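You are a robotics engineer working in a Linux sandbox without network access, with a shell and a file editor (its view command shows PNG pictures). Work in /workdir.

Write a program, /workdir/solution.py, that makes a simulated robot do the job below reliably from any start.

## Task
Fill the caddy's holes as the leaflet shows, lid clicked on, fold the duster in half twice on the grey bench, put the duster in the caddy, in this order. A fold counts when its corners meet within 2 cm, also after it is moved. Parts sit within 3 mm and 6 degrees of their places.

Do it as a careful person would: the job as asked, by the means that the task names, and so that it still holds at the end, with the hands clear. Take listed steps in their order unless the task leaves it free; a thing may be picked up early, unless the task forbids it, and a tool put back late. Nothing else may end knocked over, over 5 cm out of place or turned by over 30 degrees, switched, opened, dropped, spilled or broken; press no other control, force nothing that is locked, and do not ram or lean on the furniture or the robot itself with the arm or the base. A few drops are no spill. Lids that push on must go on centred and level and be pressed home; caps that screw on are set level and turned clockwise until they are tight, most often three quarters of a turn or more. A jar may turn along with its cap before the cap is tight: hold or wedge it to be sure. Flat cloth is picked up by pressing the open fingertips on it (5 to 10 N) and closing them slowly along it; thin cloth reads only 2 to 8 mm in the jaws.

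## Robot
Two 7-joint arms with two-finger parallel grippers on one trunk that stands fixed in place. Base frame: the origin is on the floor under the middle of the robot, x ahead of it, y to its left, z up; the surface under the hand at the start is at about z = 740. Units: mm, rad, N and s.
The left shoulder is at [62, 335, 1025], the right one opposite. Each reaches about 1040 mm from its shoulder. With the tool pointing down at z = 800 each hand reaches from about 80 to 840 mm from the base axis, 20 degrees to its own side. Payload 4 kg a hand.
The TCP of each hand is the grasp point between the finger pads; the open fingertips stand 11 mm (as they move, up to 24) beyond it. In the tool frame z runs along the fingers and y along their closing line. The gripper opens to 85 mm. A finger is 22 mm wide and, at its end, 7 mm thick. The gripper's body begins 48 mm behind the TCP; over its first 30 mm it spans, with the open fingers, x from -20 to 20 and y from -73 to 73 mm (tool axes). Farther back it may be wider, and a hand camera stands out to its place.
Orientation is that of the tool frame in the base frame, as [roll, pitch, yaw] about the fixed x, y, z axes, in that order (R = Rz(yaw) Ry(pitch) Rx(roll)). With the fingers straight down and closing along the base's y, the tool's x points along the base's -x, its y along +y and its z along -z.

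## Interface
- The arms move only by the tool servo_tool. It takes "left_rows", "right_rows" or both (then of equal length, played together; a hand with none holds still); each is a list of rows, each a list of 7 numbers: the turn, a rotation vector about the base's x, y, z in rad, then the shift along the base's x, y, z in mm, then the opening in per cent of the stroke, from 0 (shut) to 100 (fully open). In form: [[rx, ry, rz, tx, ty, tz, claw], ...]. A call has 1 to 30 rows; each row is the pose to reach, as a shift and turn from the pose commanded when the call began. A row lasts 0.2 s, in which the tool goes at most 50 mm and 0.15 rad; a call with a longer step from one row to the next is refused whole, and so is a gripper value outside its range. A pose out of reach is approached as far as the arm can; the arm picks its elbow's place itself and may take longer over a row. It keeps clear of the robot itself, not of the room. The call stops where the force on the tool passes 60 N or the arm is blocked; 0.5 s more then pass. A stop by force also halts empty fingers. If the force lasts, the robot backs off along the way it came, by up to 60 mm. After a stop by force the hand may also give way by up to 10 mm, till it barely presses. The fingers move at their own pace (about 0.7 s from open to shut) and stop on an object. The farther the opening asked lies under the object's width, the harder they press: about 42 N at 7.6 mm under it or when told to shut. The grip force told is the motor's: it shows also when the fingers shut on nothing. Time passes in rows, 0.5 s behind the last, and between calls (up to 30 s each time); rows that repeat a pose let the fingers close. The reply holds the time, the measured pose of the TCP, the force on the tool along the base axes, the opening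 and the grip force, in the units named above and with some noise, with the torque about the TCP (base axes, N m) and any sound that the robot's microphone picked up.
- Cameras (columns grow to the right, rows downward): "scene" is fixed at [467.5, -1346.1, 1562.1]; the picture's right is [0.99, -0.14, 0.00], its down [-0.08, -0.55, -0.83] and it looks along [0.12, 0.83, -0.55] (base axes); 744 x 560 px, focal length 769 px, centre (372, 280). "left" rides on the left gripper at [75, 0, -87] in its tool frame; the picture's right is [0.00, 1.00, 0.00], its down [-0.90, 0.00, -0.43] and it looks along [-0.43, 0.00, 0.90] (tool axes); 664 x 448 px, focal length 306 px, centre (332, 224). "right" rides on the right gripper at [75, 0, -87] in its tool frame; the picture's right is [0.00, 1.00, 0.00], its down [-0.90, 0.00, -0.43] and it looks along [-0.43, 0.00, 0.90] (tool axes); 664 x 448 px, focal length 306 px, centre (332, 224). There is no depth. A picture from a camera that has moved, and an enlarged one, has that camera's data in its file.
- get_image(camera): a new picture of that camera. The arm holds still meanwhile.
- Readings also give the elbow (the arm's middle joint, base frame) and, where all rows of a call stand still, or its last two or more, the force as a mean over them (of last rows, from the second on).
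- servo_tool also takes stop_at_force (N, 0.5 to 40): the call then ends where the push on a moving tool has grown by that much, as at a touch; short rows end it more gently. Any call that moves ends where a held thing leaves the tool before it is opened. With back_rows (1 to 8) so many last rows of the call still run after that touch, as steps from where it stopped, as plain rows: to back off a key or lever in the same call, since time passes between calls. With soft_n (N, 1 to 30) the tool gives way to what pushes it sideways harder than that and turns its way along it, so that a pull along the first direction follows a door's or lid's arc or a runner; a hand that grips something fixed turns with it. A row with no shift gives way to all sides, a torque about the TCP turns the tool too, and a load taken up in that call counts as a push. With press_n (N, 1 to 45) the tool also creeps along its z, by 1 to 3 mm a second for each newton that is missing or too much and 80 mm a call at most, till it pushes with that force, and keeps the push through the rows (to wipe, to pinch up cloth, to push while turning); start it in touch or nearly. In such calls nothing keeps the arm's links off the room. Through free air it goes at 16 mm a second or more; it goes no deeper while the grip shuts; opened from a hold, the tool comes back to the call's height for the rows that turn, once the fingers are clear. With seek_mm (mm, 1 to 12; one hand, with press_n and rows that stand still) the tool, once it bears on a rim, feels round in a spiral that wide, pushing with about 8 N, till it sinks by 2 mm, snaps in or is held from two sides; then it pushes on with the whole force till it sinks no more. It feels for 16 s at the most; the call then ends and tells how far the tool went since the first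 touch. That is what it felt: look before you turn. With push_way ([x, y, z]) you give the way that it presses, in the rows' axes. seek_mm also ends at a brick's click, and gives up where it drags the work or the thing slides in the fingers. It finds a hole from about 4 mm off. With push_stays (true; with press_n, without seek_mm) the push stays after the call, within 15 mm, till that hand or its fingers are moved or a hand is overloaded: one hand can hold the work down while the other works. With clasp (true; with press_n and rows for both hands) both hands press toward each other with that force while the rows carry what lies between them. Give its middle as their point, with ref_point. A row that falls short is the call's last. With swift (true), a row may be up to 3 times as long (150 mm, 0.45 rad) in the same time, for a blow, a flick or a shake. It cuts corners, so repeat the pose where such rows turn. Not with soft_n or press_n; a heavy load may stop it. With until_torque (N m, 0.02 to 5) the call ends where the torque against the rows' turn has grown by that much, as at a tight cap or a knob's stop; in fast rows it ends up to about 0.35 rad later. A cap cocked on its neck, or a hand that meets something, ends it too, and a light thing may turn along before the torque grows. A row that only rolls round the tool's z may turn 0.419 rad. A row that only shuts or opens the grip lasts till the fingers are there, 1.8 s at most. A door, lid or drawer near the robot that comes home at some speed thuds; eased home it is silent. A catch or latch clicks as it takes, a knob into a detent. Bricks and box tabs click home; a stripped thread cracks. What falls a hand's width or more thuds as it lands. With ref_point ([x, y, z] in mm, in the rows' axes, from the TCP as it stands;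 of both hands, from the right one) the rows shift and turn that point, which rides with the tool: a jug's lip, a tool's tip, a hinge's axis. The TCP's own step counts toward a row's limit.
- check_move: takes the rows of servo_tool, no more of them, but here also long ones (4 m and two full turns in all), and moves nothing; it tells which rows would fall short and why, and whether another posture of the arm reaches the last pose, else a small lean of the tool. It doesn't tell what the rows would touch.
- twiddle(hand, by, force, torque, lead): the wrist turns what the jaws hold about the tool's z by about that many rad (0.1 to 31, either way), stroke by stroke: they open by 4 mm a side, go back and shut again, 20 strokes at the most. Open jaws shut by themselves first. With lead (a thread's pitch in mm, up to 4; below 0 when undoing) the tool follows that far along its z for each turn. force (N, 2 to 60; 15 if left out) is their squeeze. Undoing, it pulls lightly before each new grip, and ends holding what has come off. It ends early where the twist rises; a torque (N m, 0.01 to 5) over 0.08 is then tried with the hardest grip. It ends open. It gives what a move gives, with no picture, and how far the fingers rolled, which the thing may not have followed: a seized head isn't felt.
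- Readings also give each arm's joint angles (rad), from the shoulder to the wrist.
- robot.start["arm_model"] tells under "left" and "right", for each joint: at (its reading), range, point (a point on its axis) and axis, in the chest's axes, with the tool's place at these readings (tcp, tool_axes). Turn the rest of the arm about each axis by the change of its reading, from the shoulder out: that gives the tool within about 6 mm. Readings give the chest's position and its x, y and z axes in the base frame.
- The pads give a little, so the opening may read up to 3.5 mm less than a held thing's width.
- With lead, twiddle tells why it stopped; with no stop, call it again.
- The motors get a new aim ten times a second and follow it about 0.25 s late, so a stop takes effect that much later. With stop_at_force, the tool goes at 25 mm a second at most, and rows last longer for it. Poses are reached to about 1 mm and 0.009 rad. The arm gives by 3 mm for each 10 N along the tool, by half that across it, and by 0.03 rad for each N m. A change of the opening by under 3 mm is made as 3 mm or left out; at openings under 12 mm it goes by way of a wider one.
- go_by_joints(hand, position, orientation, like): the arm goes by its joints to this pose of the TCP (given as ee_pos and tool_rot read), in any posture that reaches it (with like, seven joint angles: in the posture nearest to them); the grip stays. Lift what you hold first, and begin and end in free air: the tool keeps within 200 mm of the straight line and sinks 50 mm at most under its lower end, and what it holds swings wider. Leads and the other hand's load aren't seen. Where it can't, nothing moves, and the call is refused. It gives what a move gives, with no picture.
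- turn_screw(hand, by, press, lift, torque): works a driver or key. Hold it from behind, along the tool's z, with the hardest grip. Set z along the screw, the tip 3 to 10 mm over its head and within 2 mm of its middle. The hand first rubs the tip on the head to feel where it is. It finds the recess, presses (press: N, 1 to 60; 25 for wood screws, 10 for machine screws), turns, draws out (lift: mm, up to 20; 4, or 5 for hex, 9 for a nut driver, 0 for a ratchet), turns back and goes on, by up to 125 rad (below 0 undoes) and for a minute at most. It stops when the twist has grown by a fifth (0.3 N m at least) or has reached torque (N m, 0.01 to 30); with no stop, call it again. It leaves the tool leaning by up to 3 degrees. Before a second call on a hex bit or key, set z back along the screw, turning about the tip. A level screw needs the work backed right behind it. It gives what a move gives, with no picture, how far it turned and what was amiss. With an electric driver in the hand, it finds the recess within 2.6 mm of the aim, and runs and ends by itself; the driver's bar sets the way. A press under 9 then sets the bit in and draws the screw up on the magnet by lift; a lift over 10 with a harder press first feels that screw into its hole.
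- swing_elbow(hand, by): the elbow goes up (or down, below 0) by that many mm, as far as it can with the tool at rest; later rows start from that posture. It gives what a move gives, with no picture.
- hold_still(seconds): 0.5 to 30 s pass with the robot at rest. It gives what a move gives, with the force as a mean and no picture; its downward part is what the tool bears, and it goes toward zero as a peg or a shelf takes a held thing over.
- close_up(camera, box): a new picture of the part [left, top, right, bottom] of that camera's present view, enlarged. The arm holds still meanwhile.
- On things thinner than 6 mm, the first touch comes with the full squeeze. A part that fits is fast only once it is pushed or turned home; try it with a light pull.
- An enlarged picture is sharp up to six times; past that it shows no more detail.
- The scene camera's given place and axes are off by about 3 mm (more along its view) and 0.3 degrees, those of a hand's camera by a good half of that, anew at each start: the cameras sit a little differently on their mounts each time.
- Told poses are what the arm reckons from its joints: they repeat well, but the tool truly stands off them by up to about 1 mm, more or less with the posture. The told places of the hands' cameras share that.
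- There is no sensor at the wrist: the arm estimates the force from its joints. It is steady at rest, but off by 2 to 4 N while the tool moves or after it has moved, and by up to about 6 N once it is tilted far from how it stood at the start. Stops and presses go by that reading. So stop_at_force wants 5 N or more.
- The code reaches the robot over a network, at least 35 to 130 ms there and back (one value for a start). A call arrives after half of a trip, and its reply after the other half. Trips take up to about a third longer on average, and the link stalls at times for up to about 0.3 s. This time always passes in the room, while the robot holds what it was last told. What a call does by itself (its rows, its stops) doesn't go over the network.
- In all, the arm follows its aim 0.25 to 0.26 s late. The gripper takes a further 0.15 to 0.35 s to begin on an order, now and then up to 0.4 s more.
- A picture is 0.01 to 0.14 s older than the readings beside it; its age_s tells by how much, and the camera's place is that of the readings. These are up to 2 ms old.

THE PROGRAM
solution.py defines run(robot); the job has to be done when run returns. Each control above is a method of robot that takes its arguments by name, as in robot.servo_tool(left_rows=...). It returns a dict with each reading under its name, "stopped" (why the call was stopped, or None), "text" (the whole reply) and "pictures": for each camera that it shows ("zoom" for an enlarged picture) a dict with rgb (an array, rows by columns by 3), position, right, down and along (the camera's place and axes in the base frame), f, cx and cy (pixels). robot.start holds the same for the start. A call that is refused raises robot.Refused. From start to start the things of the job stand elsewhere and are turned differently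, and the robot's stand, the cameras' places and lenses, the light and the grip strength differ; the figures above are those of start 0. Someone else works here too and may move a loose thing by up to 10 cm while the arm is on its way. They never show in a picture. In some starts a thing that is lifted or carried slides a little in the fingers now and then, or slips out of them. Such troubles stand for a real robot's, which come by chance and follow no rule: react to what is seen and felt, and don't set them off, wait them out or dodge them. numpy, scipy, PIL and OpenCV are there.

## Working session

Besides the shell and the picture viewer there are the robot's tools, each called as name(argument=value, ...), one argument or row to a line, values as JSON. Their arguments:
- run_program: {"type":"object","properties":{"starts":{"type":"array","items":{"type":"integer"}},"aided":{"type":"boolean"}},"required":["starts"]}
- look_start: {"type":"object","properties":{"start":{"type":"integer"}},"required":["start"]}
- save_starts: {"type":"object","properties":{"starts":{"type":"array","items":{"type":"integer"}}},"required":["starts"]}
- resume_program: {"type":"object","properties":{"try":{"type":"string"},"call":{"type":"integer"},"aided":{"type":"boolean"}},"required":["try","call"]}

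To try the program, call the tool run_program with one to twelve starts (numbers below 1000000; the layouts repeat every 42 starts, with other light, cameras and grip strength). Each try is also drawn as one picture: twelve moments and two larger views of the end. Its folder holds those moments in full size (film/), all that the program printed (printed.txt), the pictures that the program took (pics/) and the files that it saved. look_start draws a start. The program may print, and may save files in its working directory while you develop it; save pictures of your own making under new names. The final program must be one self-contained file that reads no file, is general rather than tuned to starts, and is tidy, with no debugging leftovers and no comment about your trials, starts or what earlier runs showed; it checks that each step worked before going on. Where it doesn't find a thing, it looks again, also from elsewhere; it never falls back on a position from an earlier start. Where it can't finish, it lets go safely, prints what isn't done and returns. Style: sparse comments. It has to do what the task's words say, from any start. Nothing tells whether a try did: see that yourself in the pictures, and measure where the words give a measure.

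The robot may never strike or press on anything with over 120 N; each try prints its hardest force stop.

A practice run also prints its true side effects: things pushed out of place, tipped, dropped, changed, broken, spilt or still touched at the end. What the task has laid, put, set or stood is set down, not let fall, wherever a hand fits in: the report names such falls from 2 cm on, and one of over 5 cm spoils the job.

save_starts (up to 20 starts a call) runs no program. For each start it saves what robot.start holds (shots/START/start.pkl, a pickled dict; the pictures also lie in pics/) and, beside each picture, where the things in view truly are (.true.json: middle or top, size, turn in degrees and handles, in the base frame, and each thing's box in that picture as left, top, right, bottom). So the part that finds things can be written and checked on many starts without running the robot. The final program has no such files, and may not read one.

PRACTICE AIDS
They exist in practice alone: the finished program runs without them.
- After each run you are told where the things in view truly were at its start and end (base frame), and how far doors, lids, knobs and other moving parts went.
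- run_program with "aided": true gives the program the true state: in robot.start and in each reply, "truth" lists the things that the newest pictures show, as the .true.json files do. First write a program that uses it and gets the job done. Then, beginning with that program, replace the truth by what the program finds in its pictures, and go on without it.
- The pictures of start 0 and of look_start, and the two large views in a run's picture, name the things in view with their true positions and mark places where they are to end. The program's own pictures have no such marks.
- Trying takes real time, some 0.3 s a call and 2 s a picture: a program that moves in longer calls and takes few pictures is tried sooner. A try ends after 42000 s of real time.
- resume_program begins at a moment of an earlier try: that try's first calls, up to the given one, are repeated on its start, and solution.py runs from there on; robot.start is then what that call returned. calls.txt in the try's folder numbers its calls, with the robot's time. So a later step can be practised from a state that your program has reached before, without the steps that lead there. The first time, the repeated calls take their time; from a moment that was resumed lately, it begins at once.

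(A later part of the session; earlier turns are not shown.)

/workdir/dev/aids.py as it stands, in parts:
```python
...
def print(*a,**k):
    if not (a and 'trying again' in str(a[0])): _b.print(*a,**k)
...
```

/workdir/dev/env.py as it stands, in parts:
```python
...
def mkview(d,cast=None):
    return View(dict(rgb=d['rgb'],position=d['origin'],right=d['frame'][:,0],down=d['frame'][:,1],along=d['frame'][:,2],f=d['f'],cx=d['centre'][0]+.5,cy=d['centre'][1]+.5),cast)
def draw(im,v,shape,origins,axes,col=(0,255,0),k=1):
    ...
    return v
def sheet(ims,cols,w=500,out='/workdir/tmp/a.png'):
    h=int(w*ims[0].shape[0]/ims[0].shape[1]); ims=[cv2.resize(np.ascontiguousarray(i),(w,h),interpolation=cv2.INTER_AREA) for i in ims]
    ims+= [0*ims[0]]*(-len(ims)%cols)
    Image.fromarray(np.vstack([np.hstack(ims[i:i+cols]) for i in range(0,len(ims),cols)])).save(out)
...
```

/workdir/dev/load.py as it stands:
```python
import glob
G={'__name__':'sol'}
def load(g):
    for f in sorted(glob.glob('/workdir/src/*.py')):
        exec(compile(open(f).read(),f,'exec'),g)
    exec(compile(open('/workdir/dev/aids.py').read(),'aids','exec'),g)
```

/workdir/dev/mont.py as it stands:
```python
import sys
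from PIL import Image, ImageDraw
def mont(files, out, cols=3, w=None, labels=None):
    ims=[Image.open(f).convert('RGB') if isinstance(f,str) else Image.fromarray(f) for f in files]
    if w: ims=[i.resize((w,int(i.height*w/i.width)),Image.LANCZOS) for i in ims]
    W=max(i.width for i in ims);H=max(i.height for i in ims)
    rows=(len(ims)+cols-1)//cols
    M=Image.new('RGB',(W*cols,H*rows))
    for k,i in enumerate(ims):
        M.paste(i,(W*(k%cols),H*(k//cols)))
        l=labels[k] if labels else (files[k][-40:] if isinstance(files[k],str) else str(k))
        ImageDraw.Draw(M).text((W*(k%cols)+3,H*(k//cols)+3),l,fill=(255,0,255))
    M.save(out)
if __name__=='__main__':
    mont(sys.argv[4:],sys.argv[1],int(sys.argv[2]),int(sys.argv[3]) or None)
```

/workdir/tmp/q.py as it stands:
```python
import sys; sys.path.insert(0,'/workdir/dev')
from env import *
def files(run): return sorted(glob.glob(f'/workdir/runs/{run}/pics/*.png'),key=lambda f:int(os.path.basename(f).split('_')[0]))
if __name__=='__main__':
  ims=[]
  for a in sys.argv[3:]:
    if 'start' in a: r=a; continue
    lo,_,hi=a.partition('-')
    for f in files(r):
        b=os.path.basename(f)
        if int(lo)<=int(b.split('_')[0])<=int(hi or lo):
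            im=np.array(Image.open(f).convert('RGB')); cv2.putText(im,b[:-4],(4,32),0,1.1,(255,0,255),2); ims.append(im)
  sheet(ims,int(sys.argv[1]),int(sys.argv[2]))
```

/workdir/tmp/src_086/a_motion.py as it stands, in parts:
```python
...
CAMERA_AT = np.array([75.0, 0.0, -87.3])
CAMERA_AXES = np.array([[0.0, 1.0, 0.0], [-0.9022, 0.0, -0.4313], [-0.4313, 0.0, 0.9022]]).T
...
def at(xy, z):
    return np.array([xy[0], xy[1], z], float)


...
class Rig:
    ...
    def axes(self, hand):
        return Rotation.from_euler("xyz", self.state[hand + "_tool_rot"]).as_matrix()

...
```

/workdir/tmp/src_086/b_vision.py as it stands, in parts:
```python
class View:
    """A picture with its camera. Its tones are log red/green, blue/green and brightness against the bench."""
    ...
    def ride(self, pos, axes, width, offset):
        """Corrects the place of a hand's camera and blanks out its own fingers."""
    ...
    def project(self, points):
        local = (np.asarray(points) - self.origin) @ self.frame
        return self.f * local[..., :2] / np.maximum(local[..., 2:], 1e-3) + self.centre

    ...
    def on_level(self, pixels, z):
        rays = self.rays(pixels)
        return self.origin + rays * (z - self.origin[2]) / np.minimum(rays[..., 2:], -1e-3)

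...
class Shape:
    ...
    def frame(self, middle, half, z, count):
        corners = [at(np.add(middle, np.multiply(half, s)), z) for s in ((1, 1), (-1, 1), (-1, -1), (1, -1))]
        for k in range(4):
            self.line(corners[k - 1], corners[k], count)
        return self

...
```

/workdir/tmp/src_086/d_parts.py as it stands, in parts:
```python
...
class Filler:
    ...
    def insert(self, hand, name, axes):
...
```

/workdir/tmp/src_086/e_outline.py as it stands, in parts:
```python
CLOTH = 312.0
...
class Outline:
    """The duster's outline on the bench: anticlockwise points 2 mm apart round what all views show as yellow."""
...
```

```bash
cd /workdir; cat > tmp/r.py <<'EOF'
# rectified overviews of the looks of an unaided run:  r.py cols w RUN [first-last look]
import sys; sys.path.insert(0,'/workdir/tmp')
from q import *
import env; env.note=lambda *a:None
def raw(f):
    d=json.load(open(f[:-4]+'.json')); d['rgb']=np.array(Image.open(f).convert('RGB')); return d
def handview(d,cast=None,w=85):
    v=View(d,cast); axes=v.frame@CAMERA_AXES.T; v.ride(v.origin-axes@CAMERA_AT,axes,w,np.zeros(3)); return v
def num(f): return int(os.path.basename(f).split('_')[0])
def look_files(run):
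    fs=files(run); out=[]
    for i in range(len(fs)-3):
        if 'left' in fs[i] and 'right' in fs[i+1] and 'zoom' in fs[i+2] and 'zoom' in fs[i+3] and num(fs[i])>40:
            if json.load(open(fs[i+2][:-4]+'.json'))['position'][2]>1050: out.append(fs[i:i+4])
    return out
def rect(fs,r=230,n=460):
    V=[handview(raw(f)) for f in fs[2:]]
    c=V[0].on_level(V[0].size/2,742)
    s=np.linspace(r,-r,n); P=at(c,742)+np.dstack([*np.meshgrid(s,s,indexing='ij'),np.zeros((n,n))])
    im=cv2.remap(V[0].rgb,V[0].project(P).astype(np.float32),None,cv2.INTER_CUBIC)
    try: a=Outline(V,c[:2]).area/CLOTH**2
    except Failed: a=0
    cv2.putText(im,'%d %.2f'%(num(fs[0]),a),(4,34),0,1.2,(255,0,255),2); return im
if __name__=='__main__':
    ims=[]
    for a in sys.argv[3:]:
        if 'start' in a: L=look_files(a); print(a,len(L),[num(f[0]) for f in L]); continue
        lo,_,hi=a.partition('-'); ims+=[rect(f) for f in L[int(lo):int(hi or lo)+1]]
    sheet(ims,int(sys.argv[1]),int(sys.argv[2]))
EOF
python3 tmp/r.py 8 220 086_start105 0-39
```

```text
086_start105 40 [142, 174, 199, 225, 247, 285, 323, 361, 382, 420, 458, 495, 517, 554, 592, 629, 648, 676, 704, 732, 753, 783, 804, 841, 878, 914, 935, 972, 999, 1036, 1056, 1093, 1120, 1148, 1168, 1199, 1235, 1272, 1292, 1320]
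```

View /workdir/tmp/a.png

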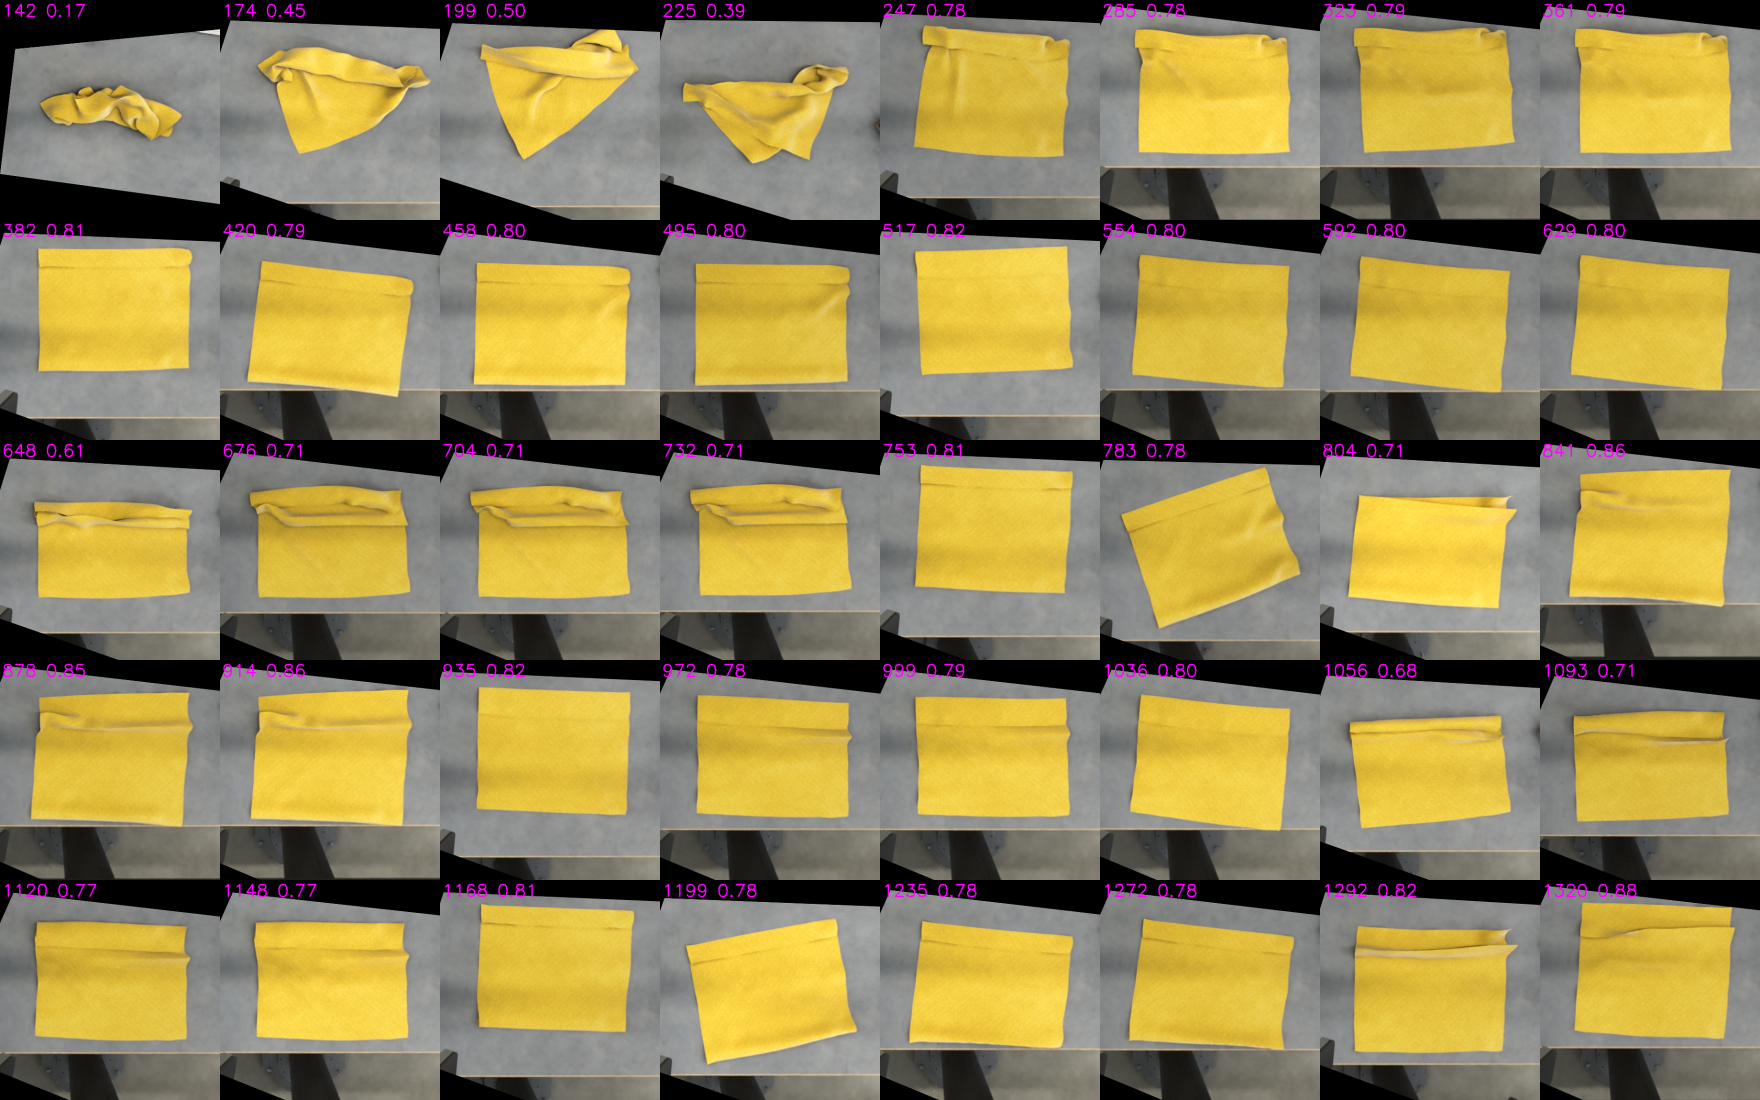

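```bash
cd /workdir; sed -n 245,288p runs/086_start105/calls.txt | cut -c1-260; python3 tmp/q.py 4 400 086_start105 252-284 290-322 387-419 653-675 758-782
```

```text
245 412.1 s swing_elbow
246 416.4 s servo_tool
247 416.5 s get_image
248 416.6 s get_image
249 416.7 s close_up
250 416.8 s close_up
251 419.4 s servo_tool
252 421.5 s servo_tool
253 424.1 s go_by_joints
254 426.7 s go_by_joints
255 428.1 s servo_tool
256 429.2 s servo_tool
257 430.4 s servo_tool
258 431.5 s servo_tool
259 433.9 s servo_tool
260 434.8 s servo_tool
261 436.3 s servo_tool
262 436.3 s close_up
263 436.4 s close_up
264 438.1 s servo_tool
265 439.3 s servo_tool
266 440.4 s servo_tool
267 441.6 s servo_tool
268 443.3 s servo_tool
269 444.3 s servo_tool
270 445.8 s servo_tool
271 445.8 s close_up
272 445.9 s close_up
273 447.7 s servo_tool
274 448.9 s servo_tool
275 450.2 s servo_tool
276 451.4 s servo_tool
277 453.7 s servo_tool
278 454.7 s servo_tool
279 455.8 s servo_tool
280 457.9 s swing_elbow
281 460.1 s swing_elbow
282 464.4 s servo_tool
283 464.4 s get_image
284 464.5 s get_image
285 464.6 s close_up
286 464.6 s close_up
287 467.5 s servo_tool
288 469.7 s servo_tool
```

View /workdir/tmp/a.png

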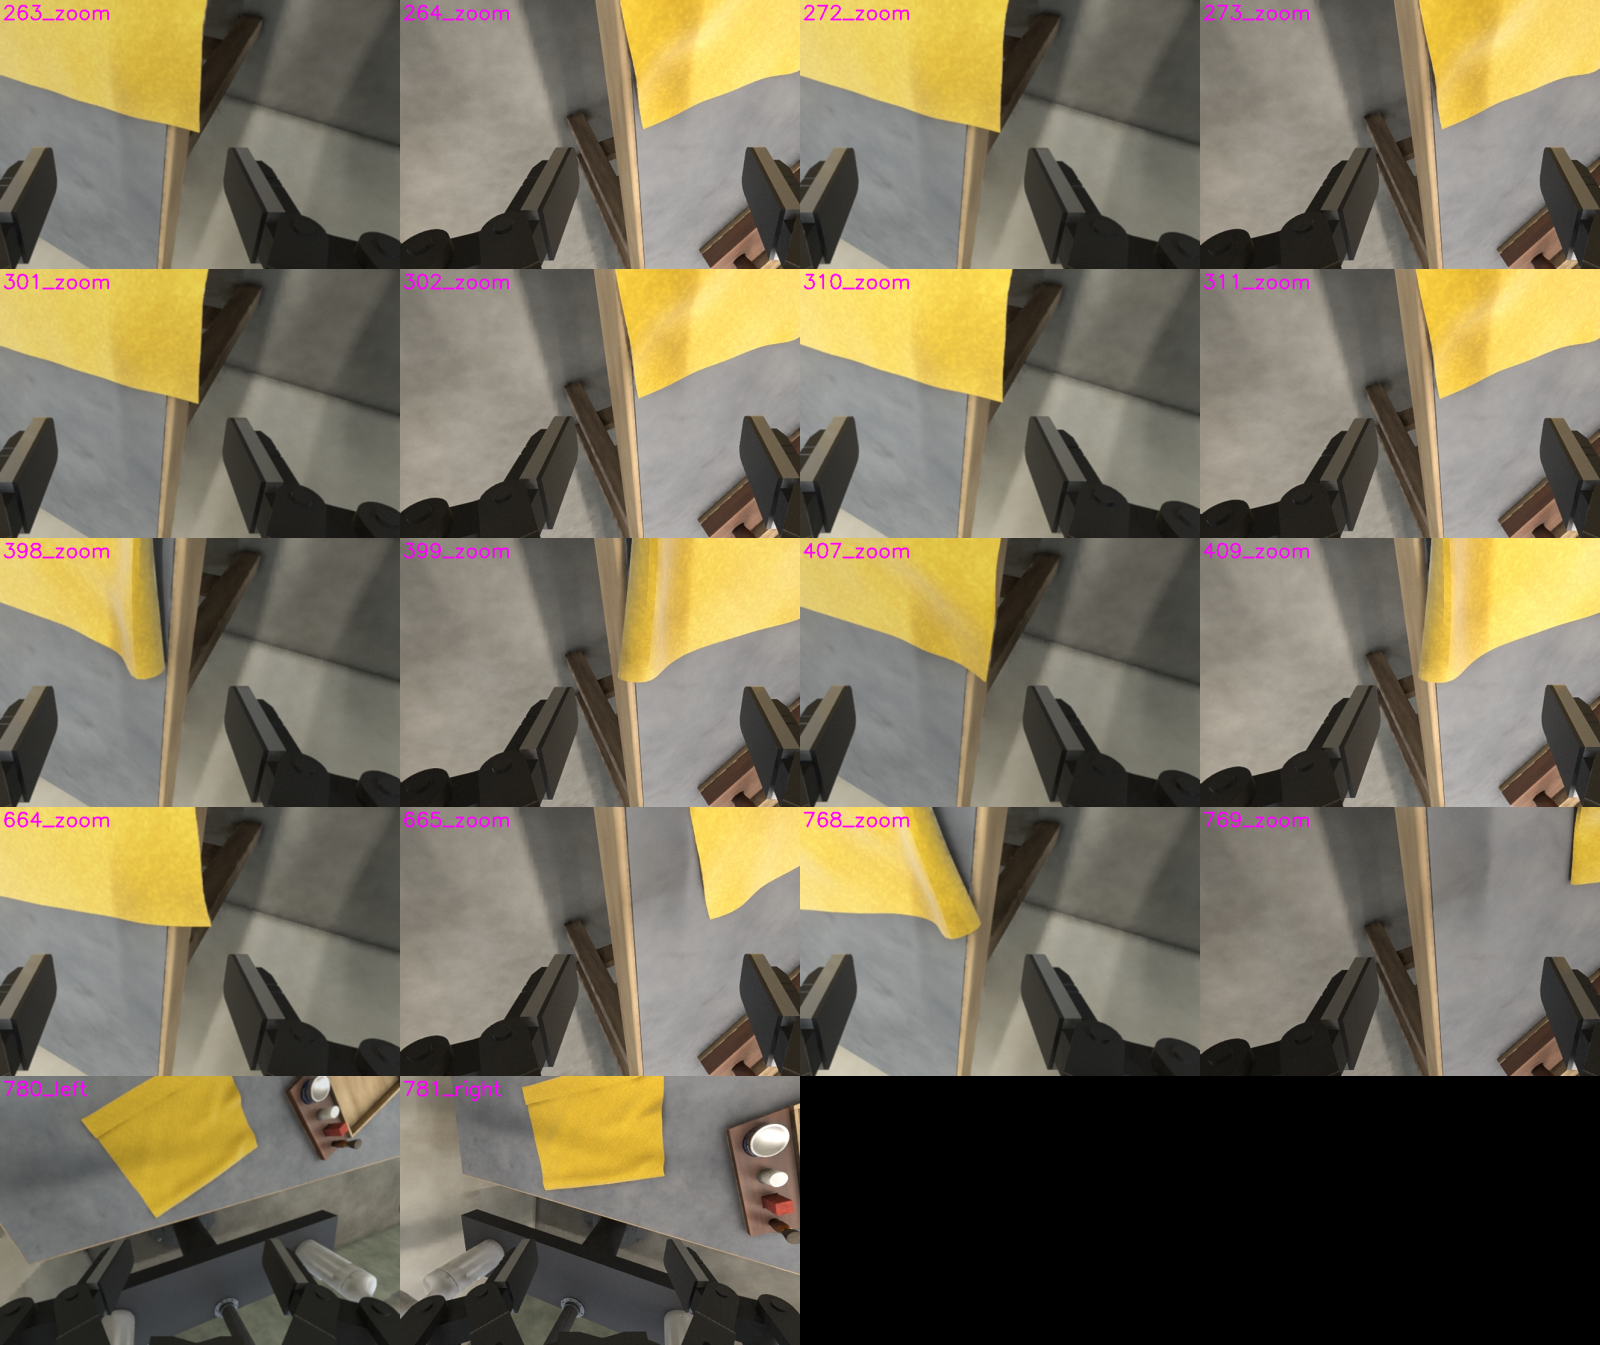

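```bash
cd /workdir; python3 tmp/r.py 8 220 086_start100 0-39; cp tmp/a.png tmp/b.png;  python3 tmp/r.py 8 220 086_start101 0-39; cp tmp/a.png tmp/c.png; python3 tmp/r.py 8 220 086_start104 0-39
```

```text
086_start100 40 [145, 184, 204, 234, 248, 264, 292, 319, 354, 388, 412, 426, 449, 473, 492, 507, 531, 555, 580, 594, 621, 635, 661, 688, 702, 715, 729, 743, 767, 809, 832, 856, 881, 895, 914, 927, 942, 966, 1003, 1025]
086_start101 40 [162, 190, 212, 245, 284, 314, 328, 347, 371, 395, 420, 452, 465, 480, 506, 531, 556, 586, 610, 629, 653, 684, 722, 754, 776, 800, 823, 846, 860, 875, 897, 923, 944, 968, 991, 1015, 1039, 1065, 1090, 1115]
086_start104 40 [159, 186, 206, 232, 266, 283, 310, 338, 364, 395, 415, 442, 464, 489, 510, 536, 554, 568, 591, 620, 650, 670, 696, 711, 724, 750, 770, 790, 814, 836, 857, 878, 921, 952, 988, 1020, 1043, 1063, 1091, 1124]
```

View /workdir/tmp/b.png

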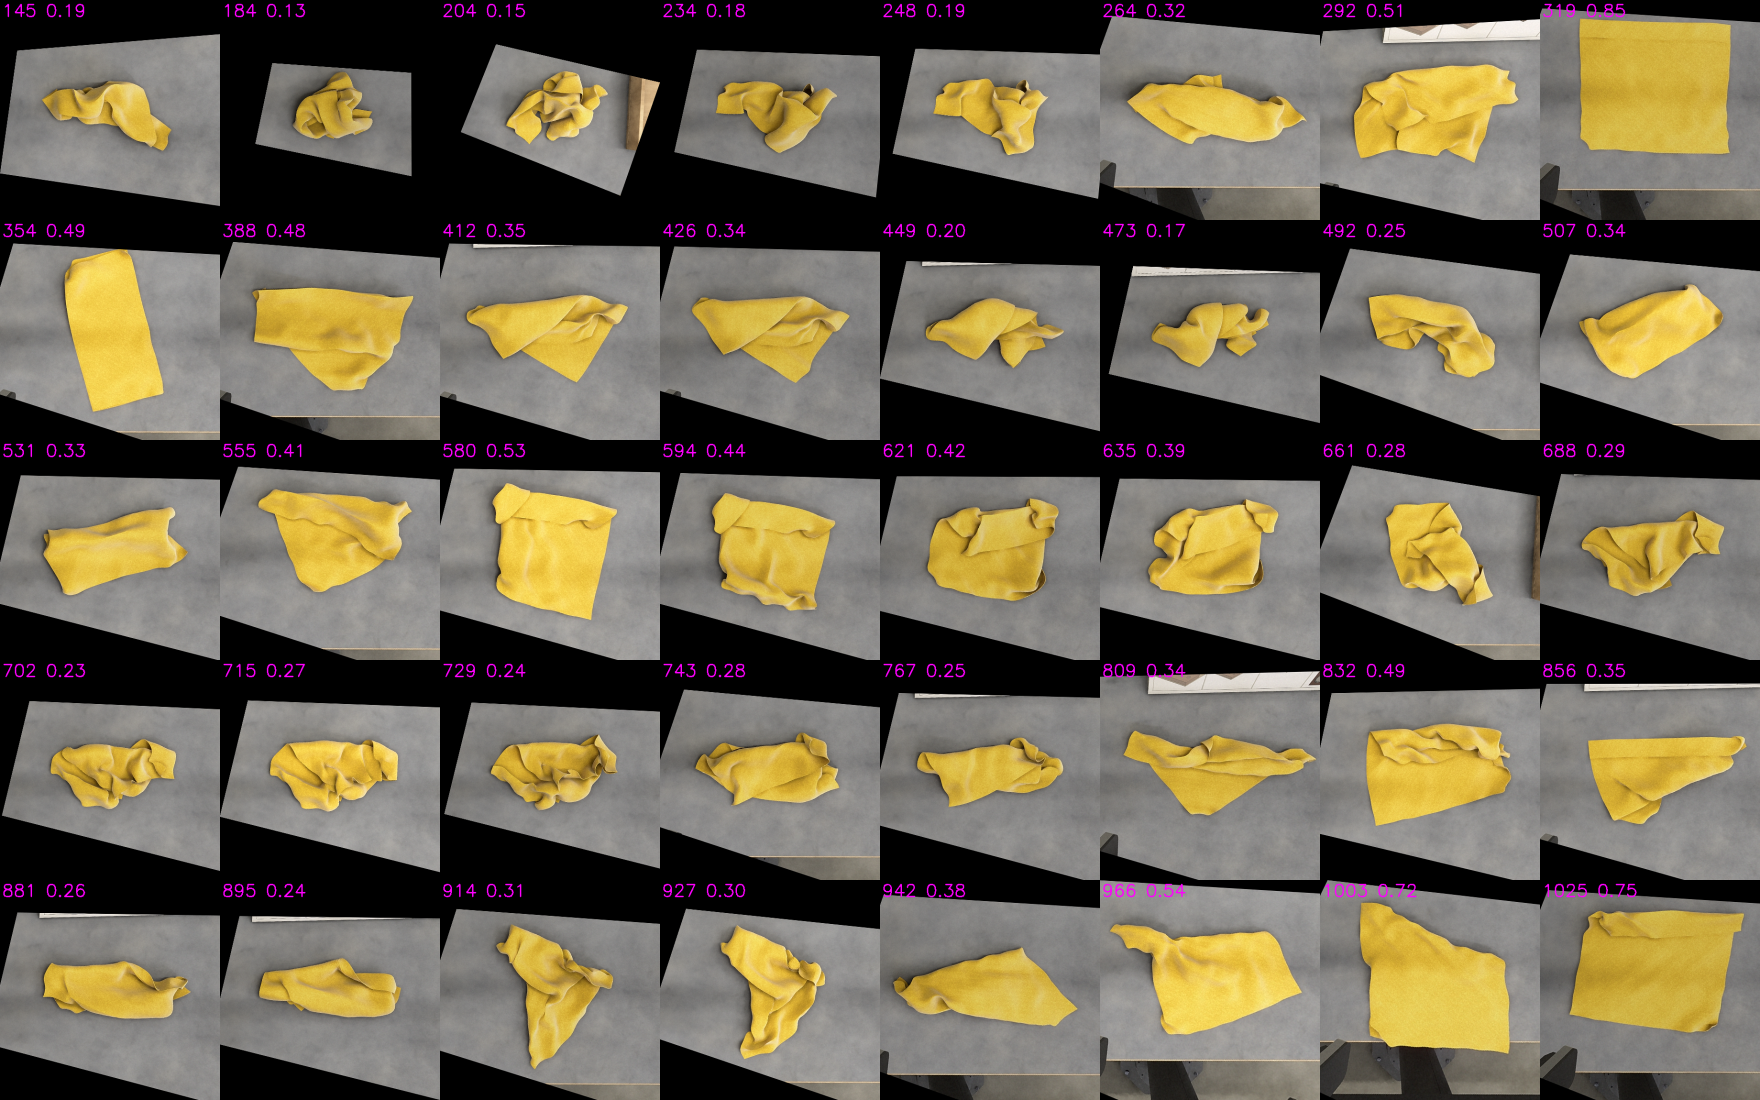

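View /workdir/tmp/c.png

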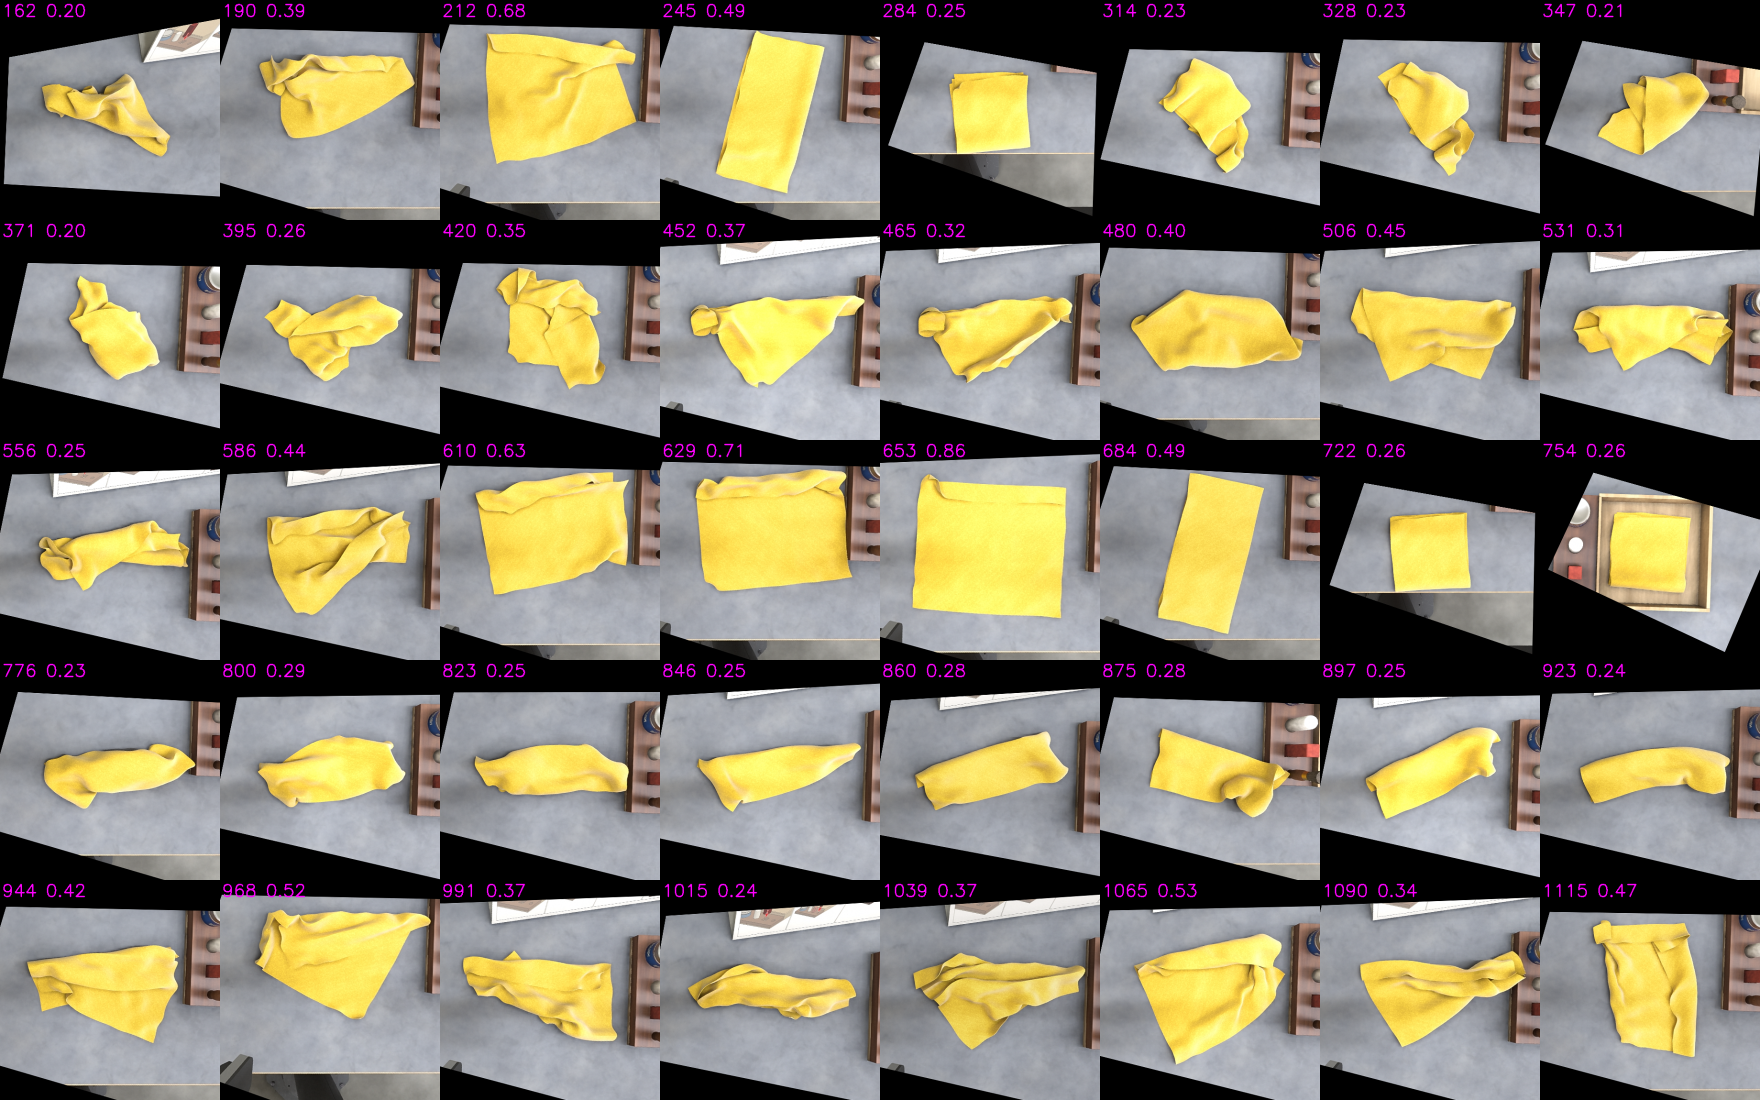

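View /workdir/tmp/a.png

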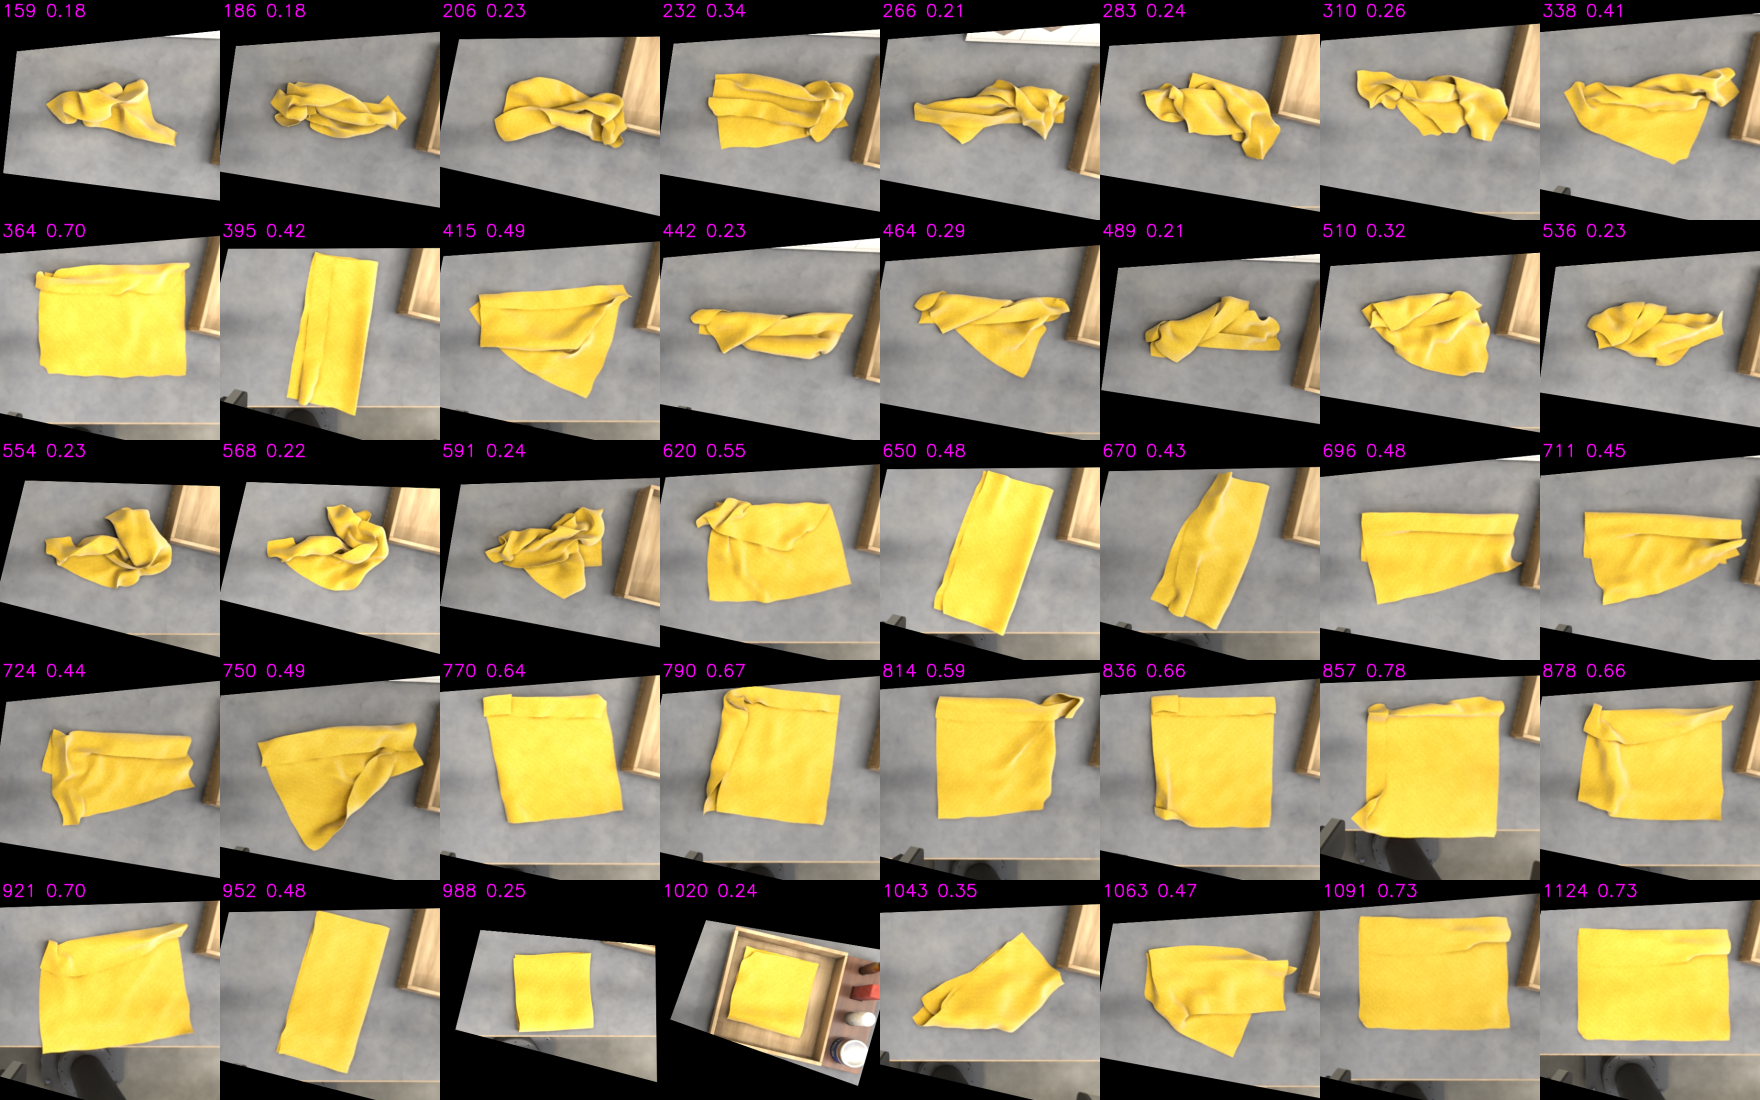

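```bash
cd /workdir; python3 tmp/q.py 5 350 086_start100 324-352 086_start101 249-256 288-296 726-730 758-763 086_start104 369-393 956-962 992-996 1024-1029 1096-1110
```

```text
(no output)
```

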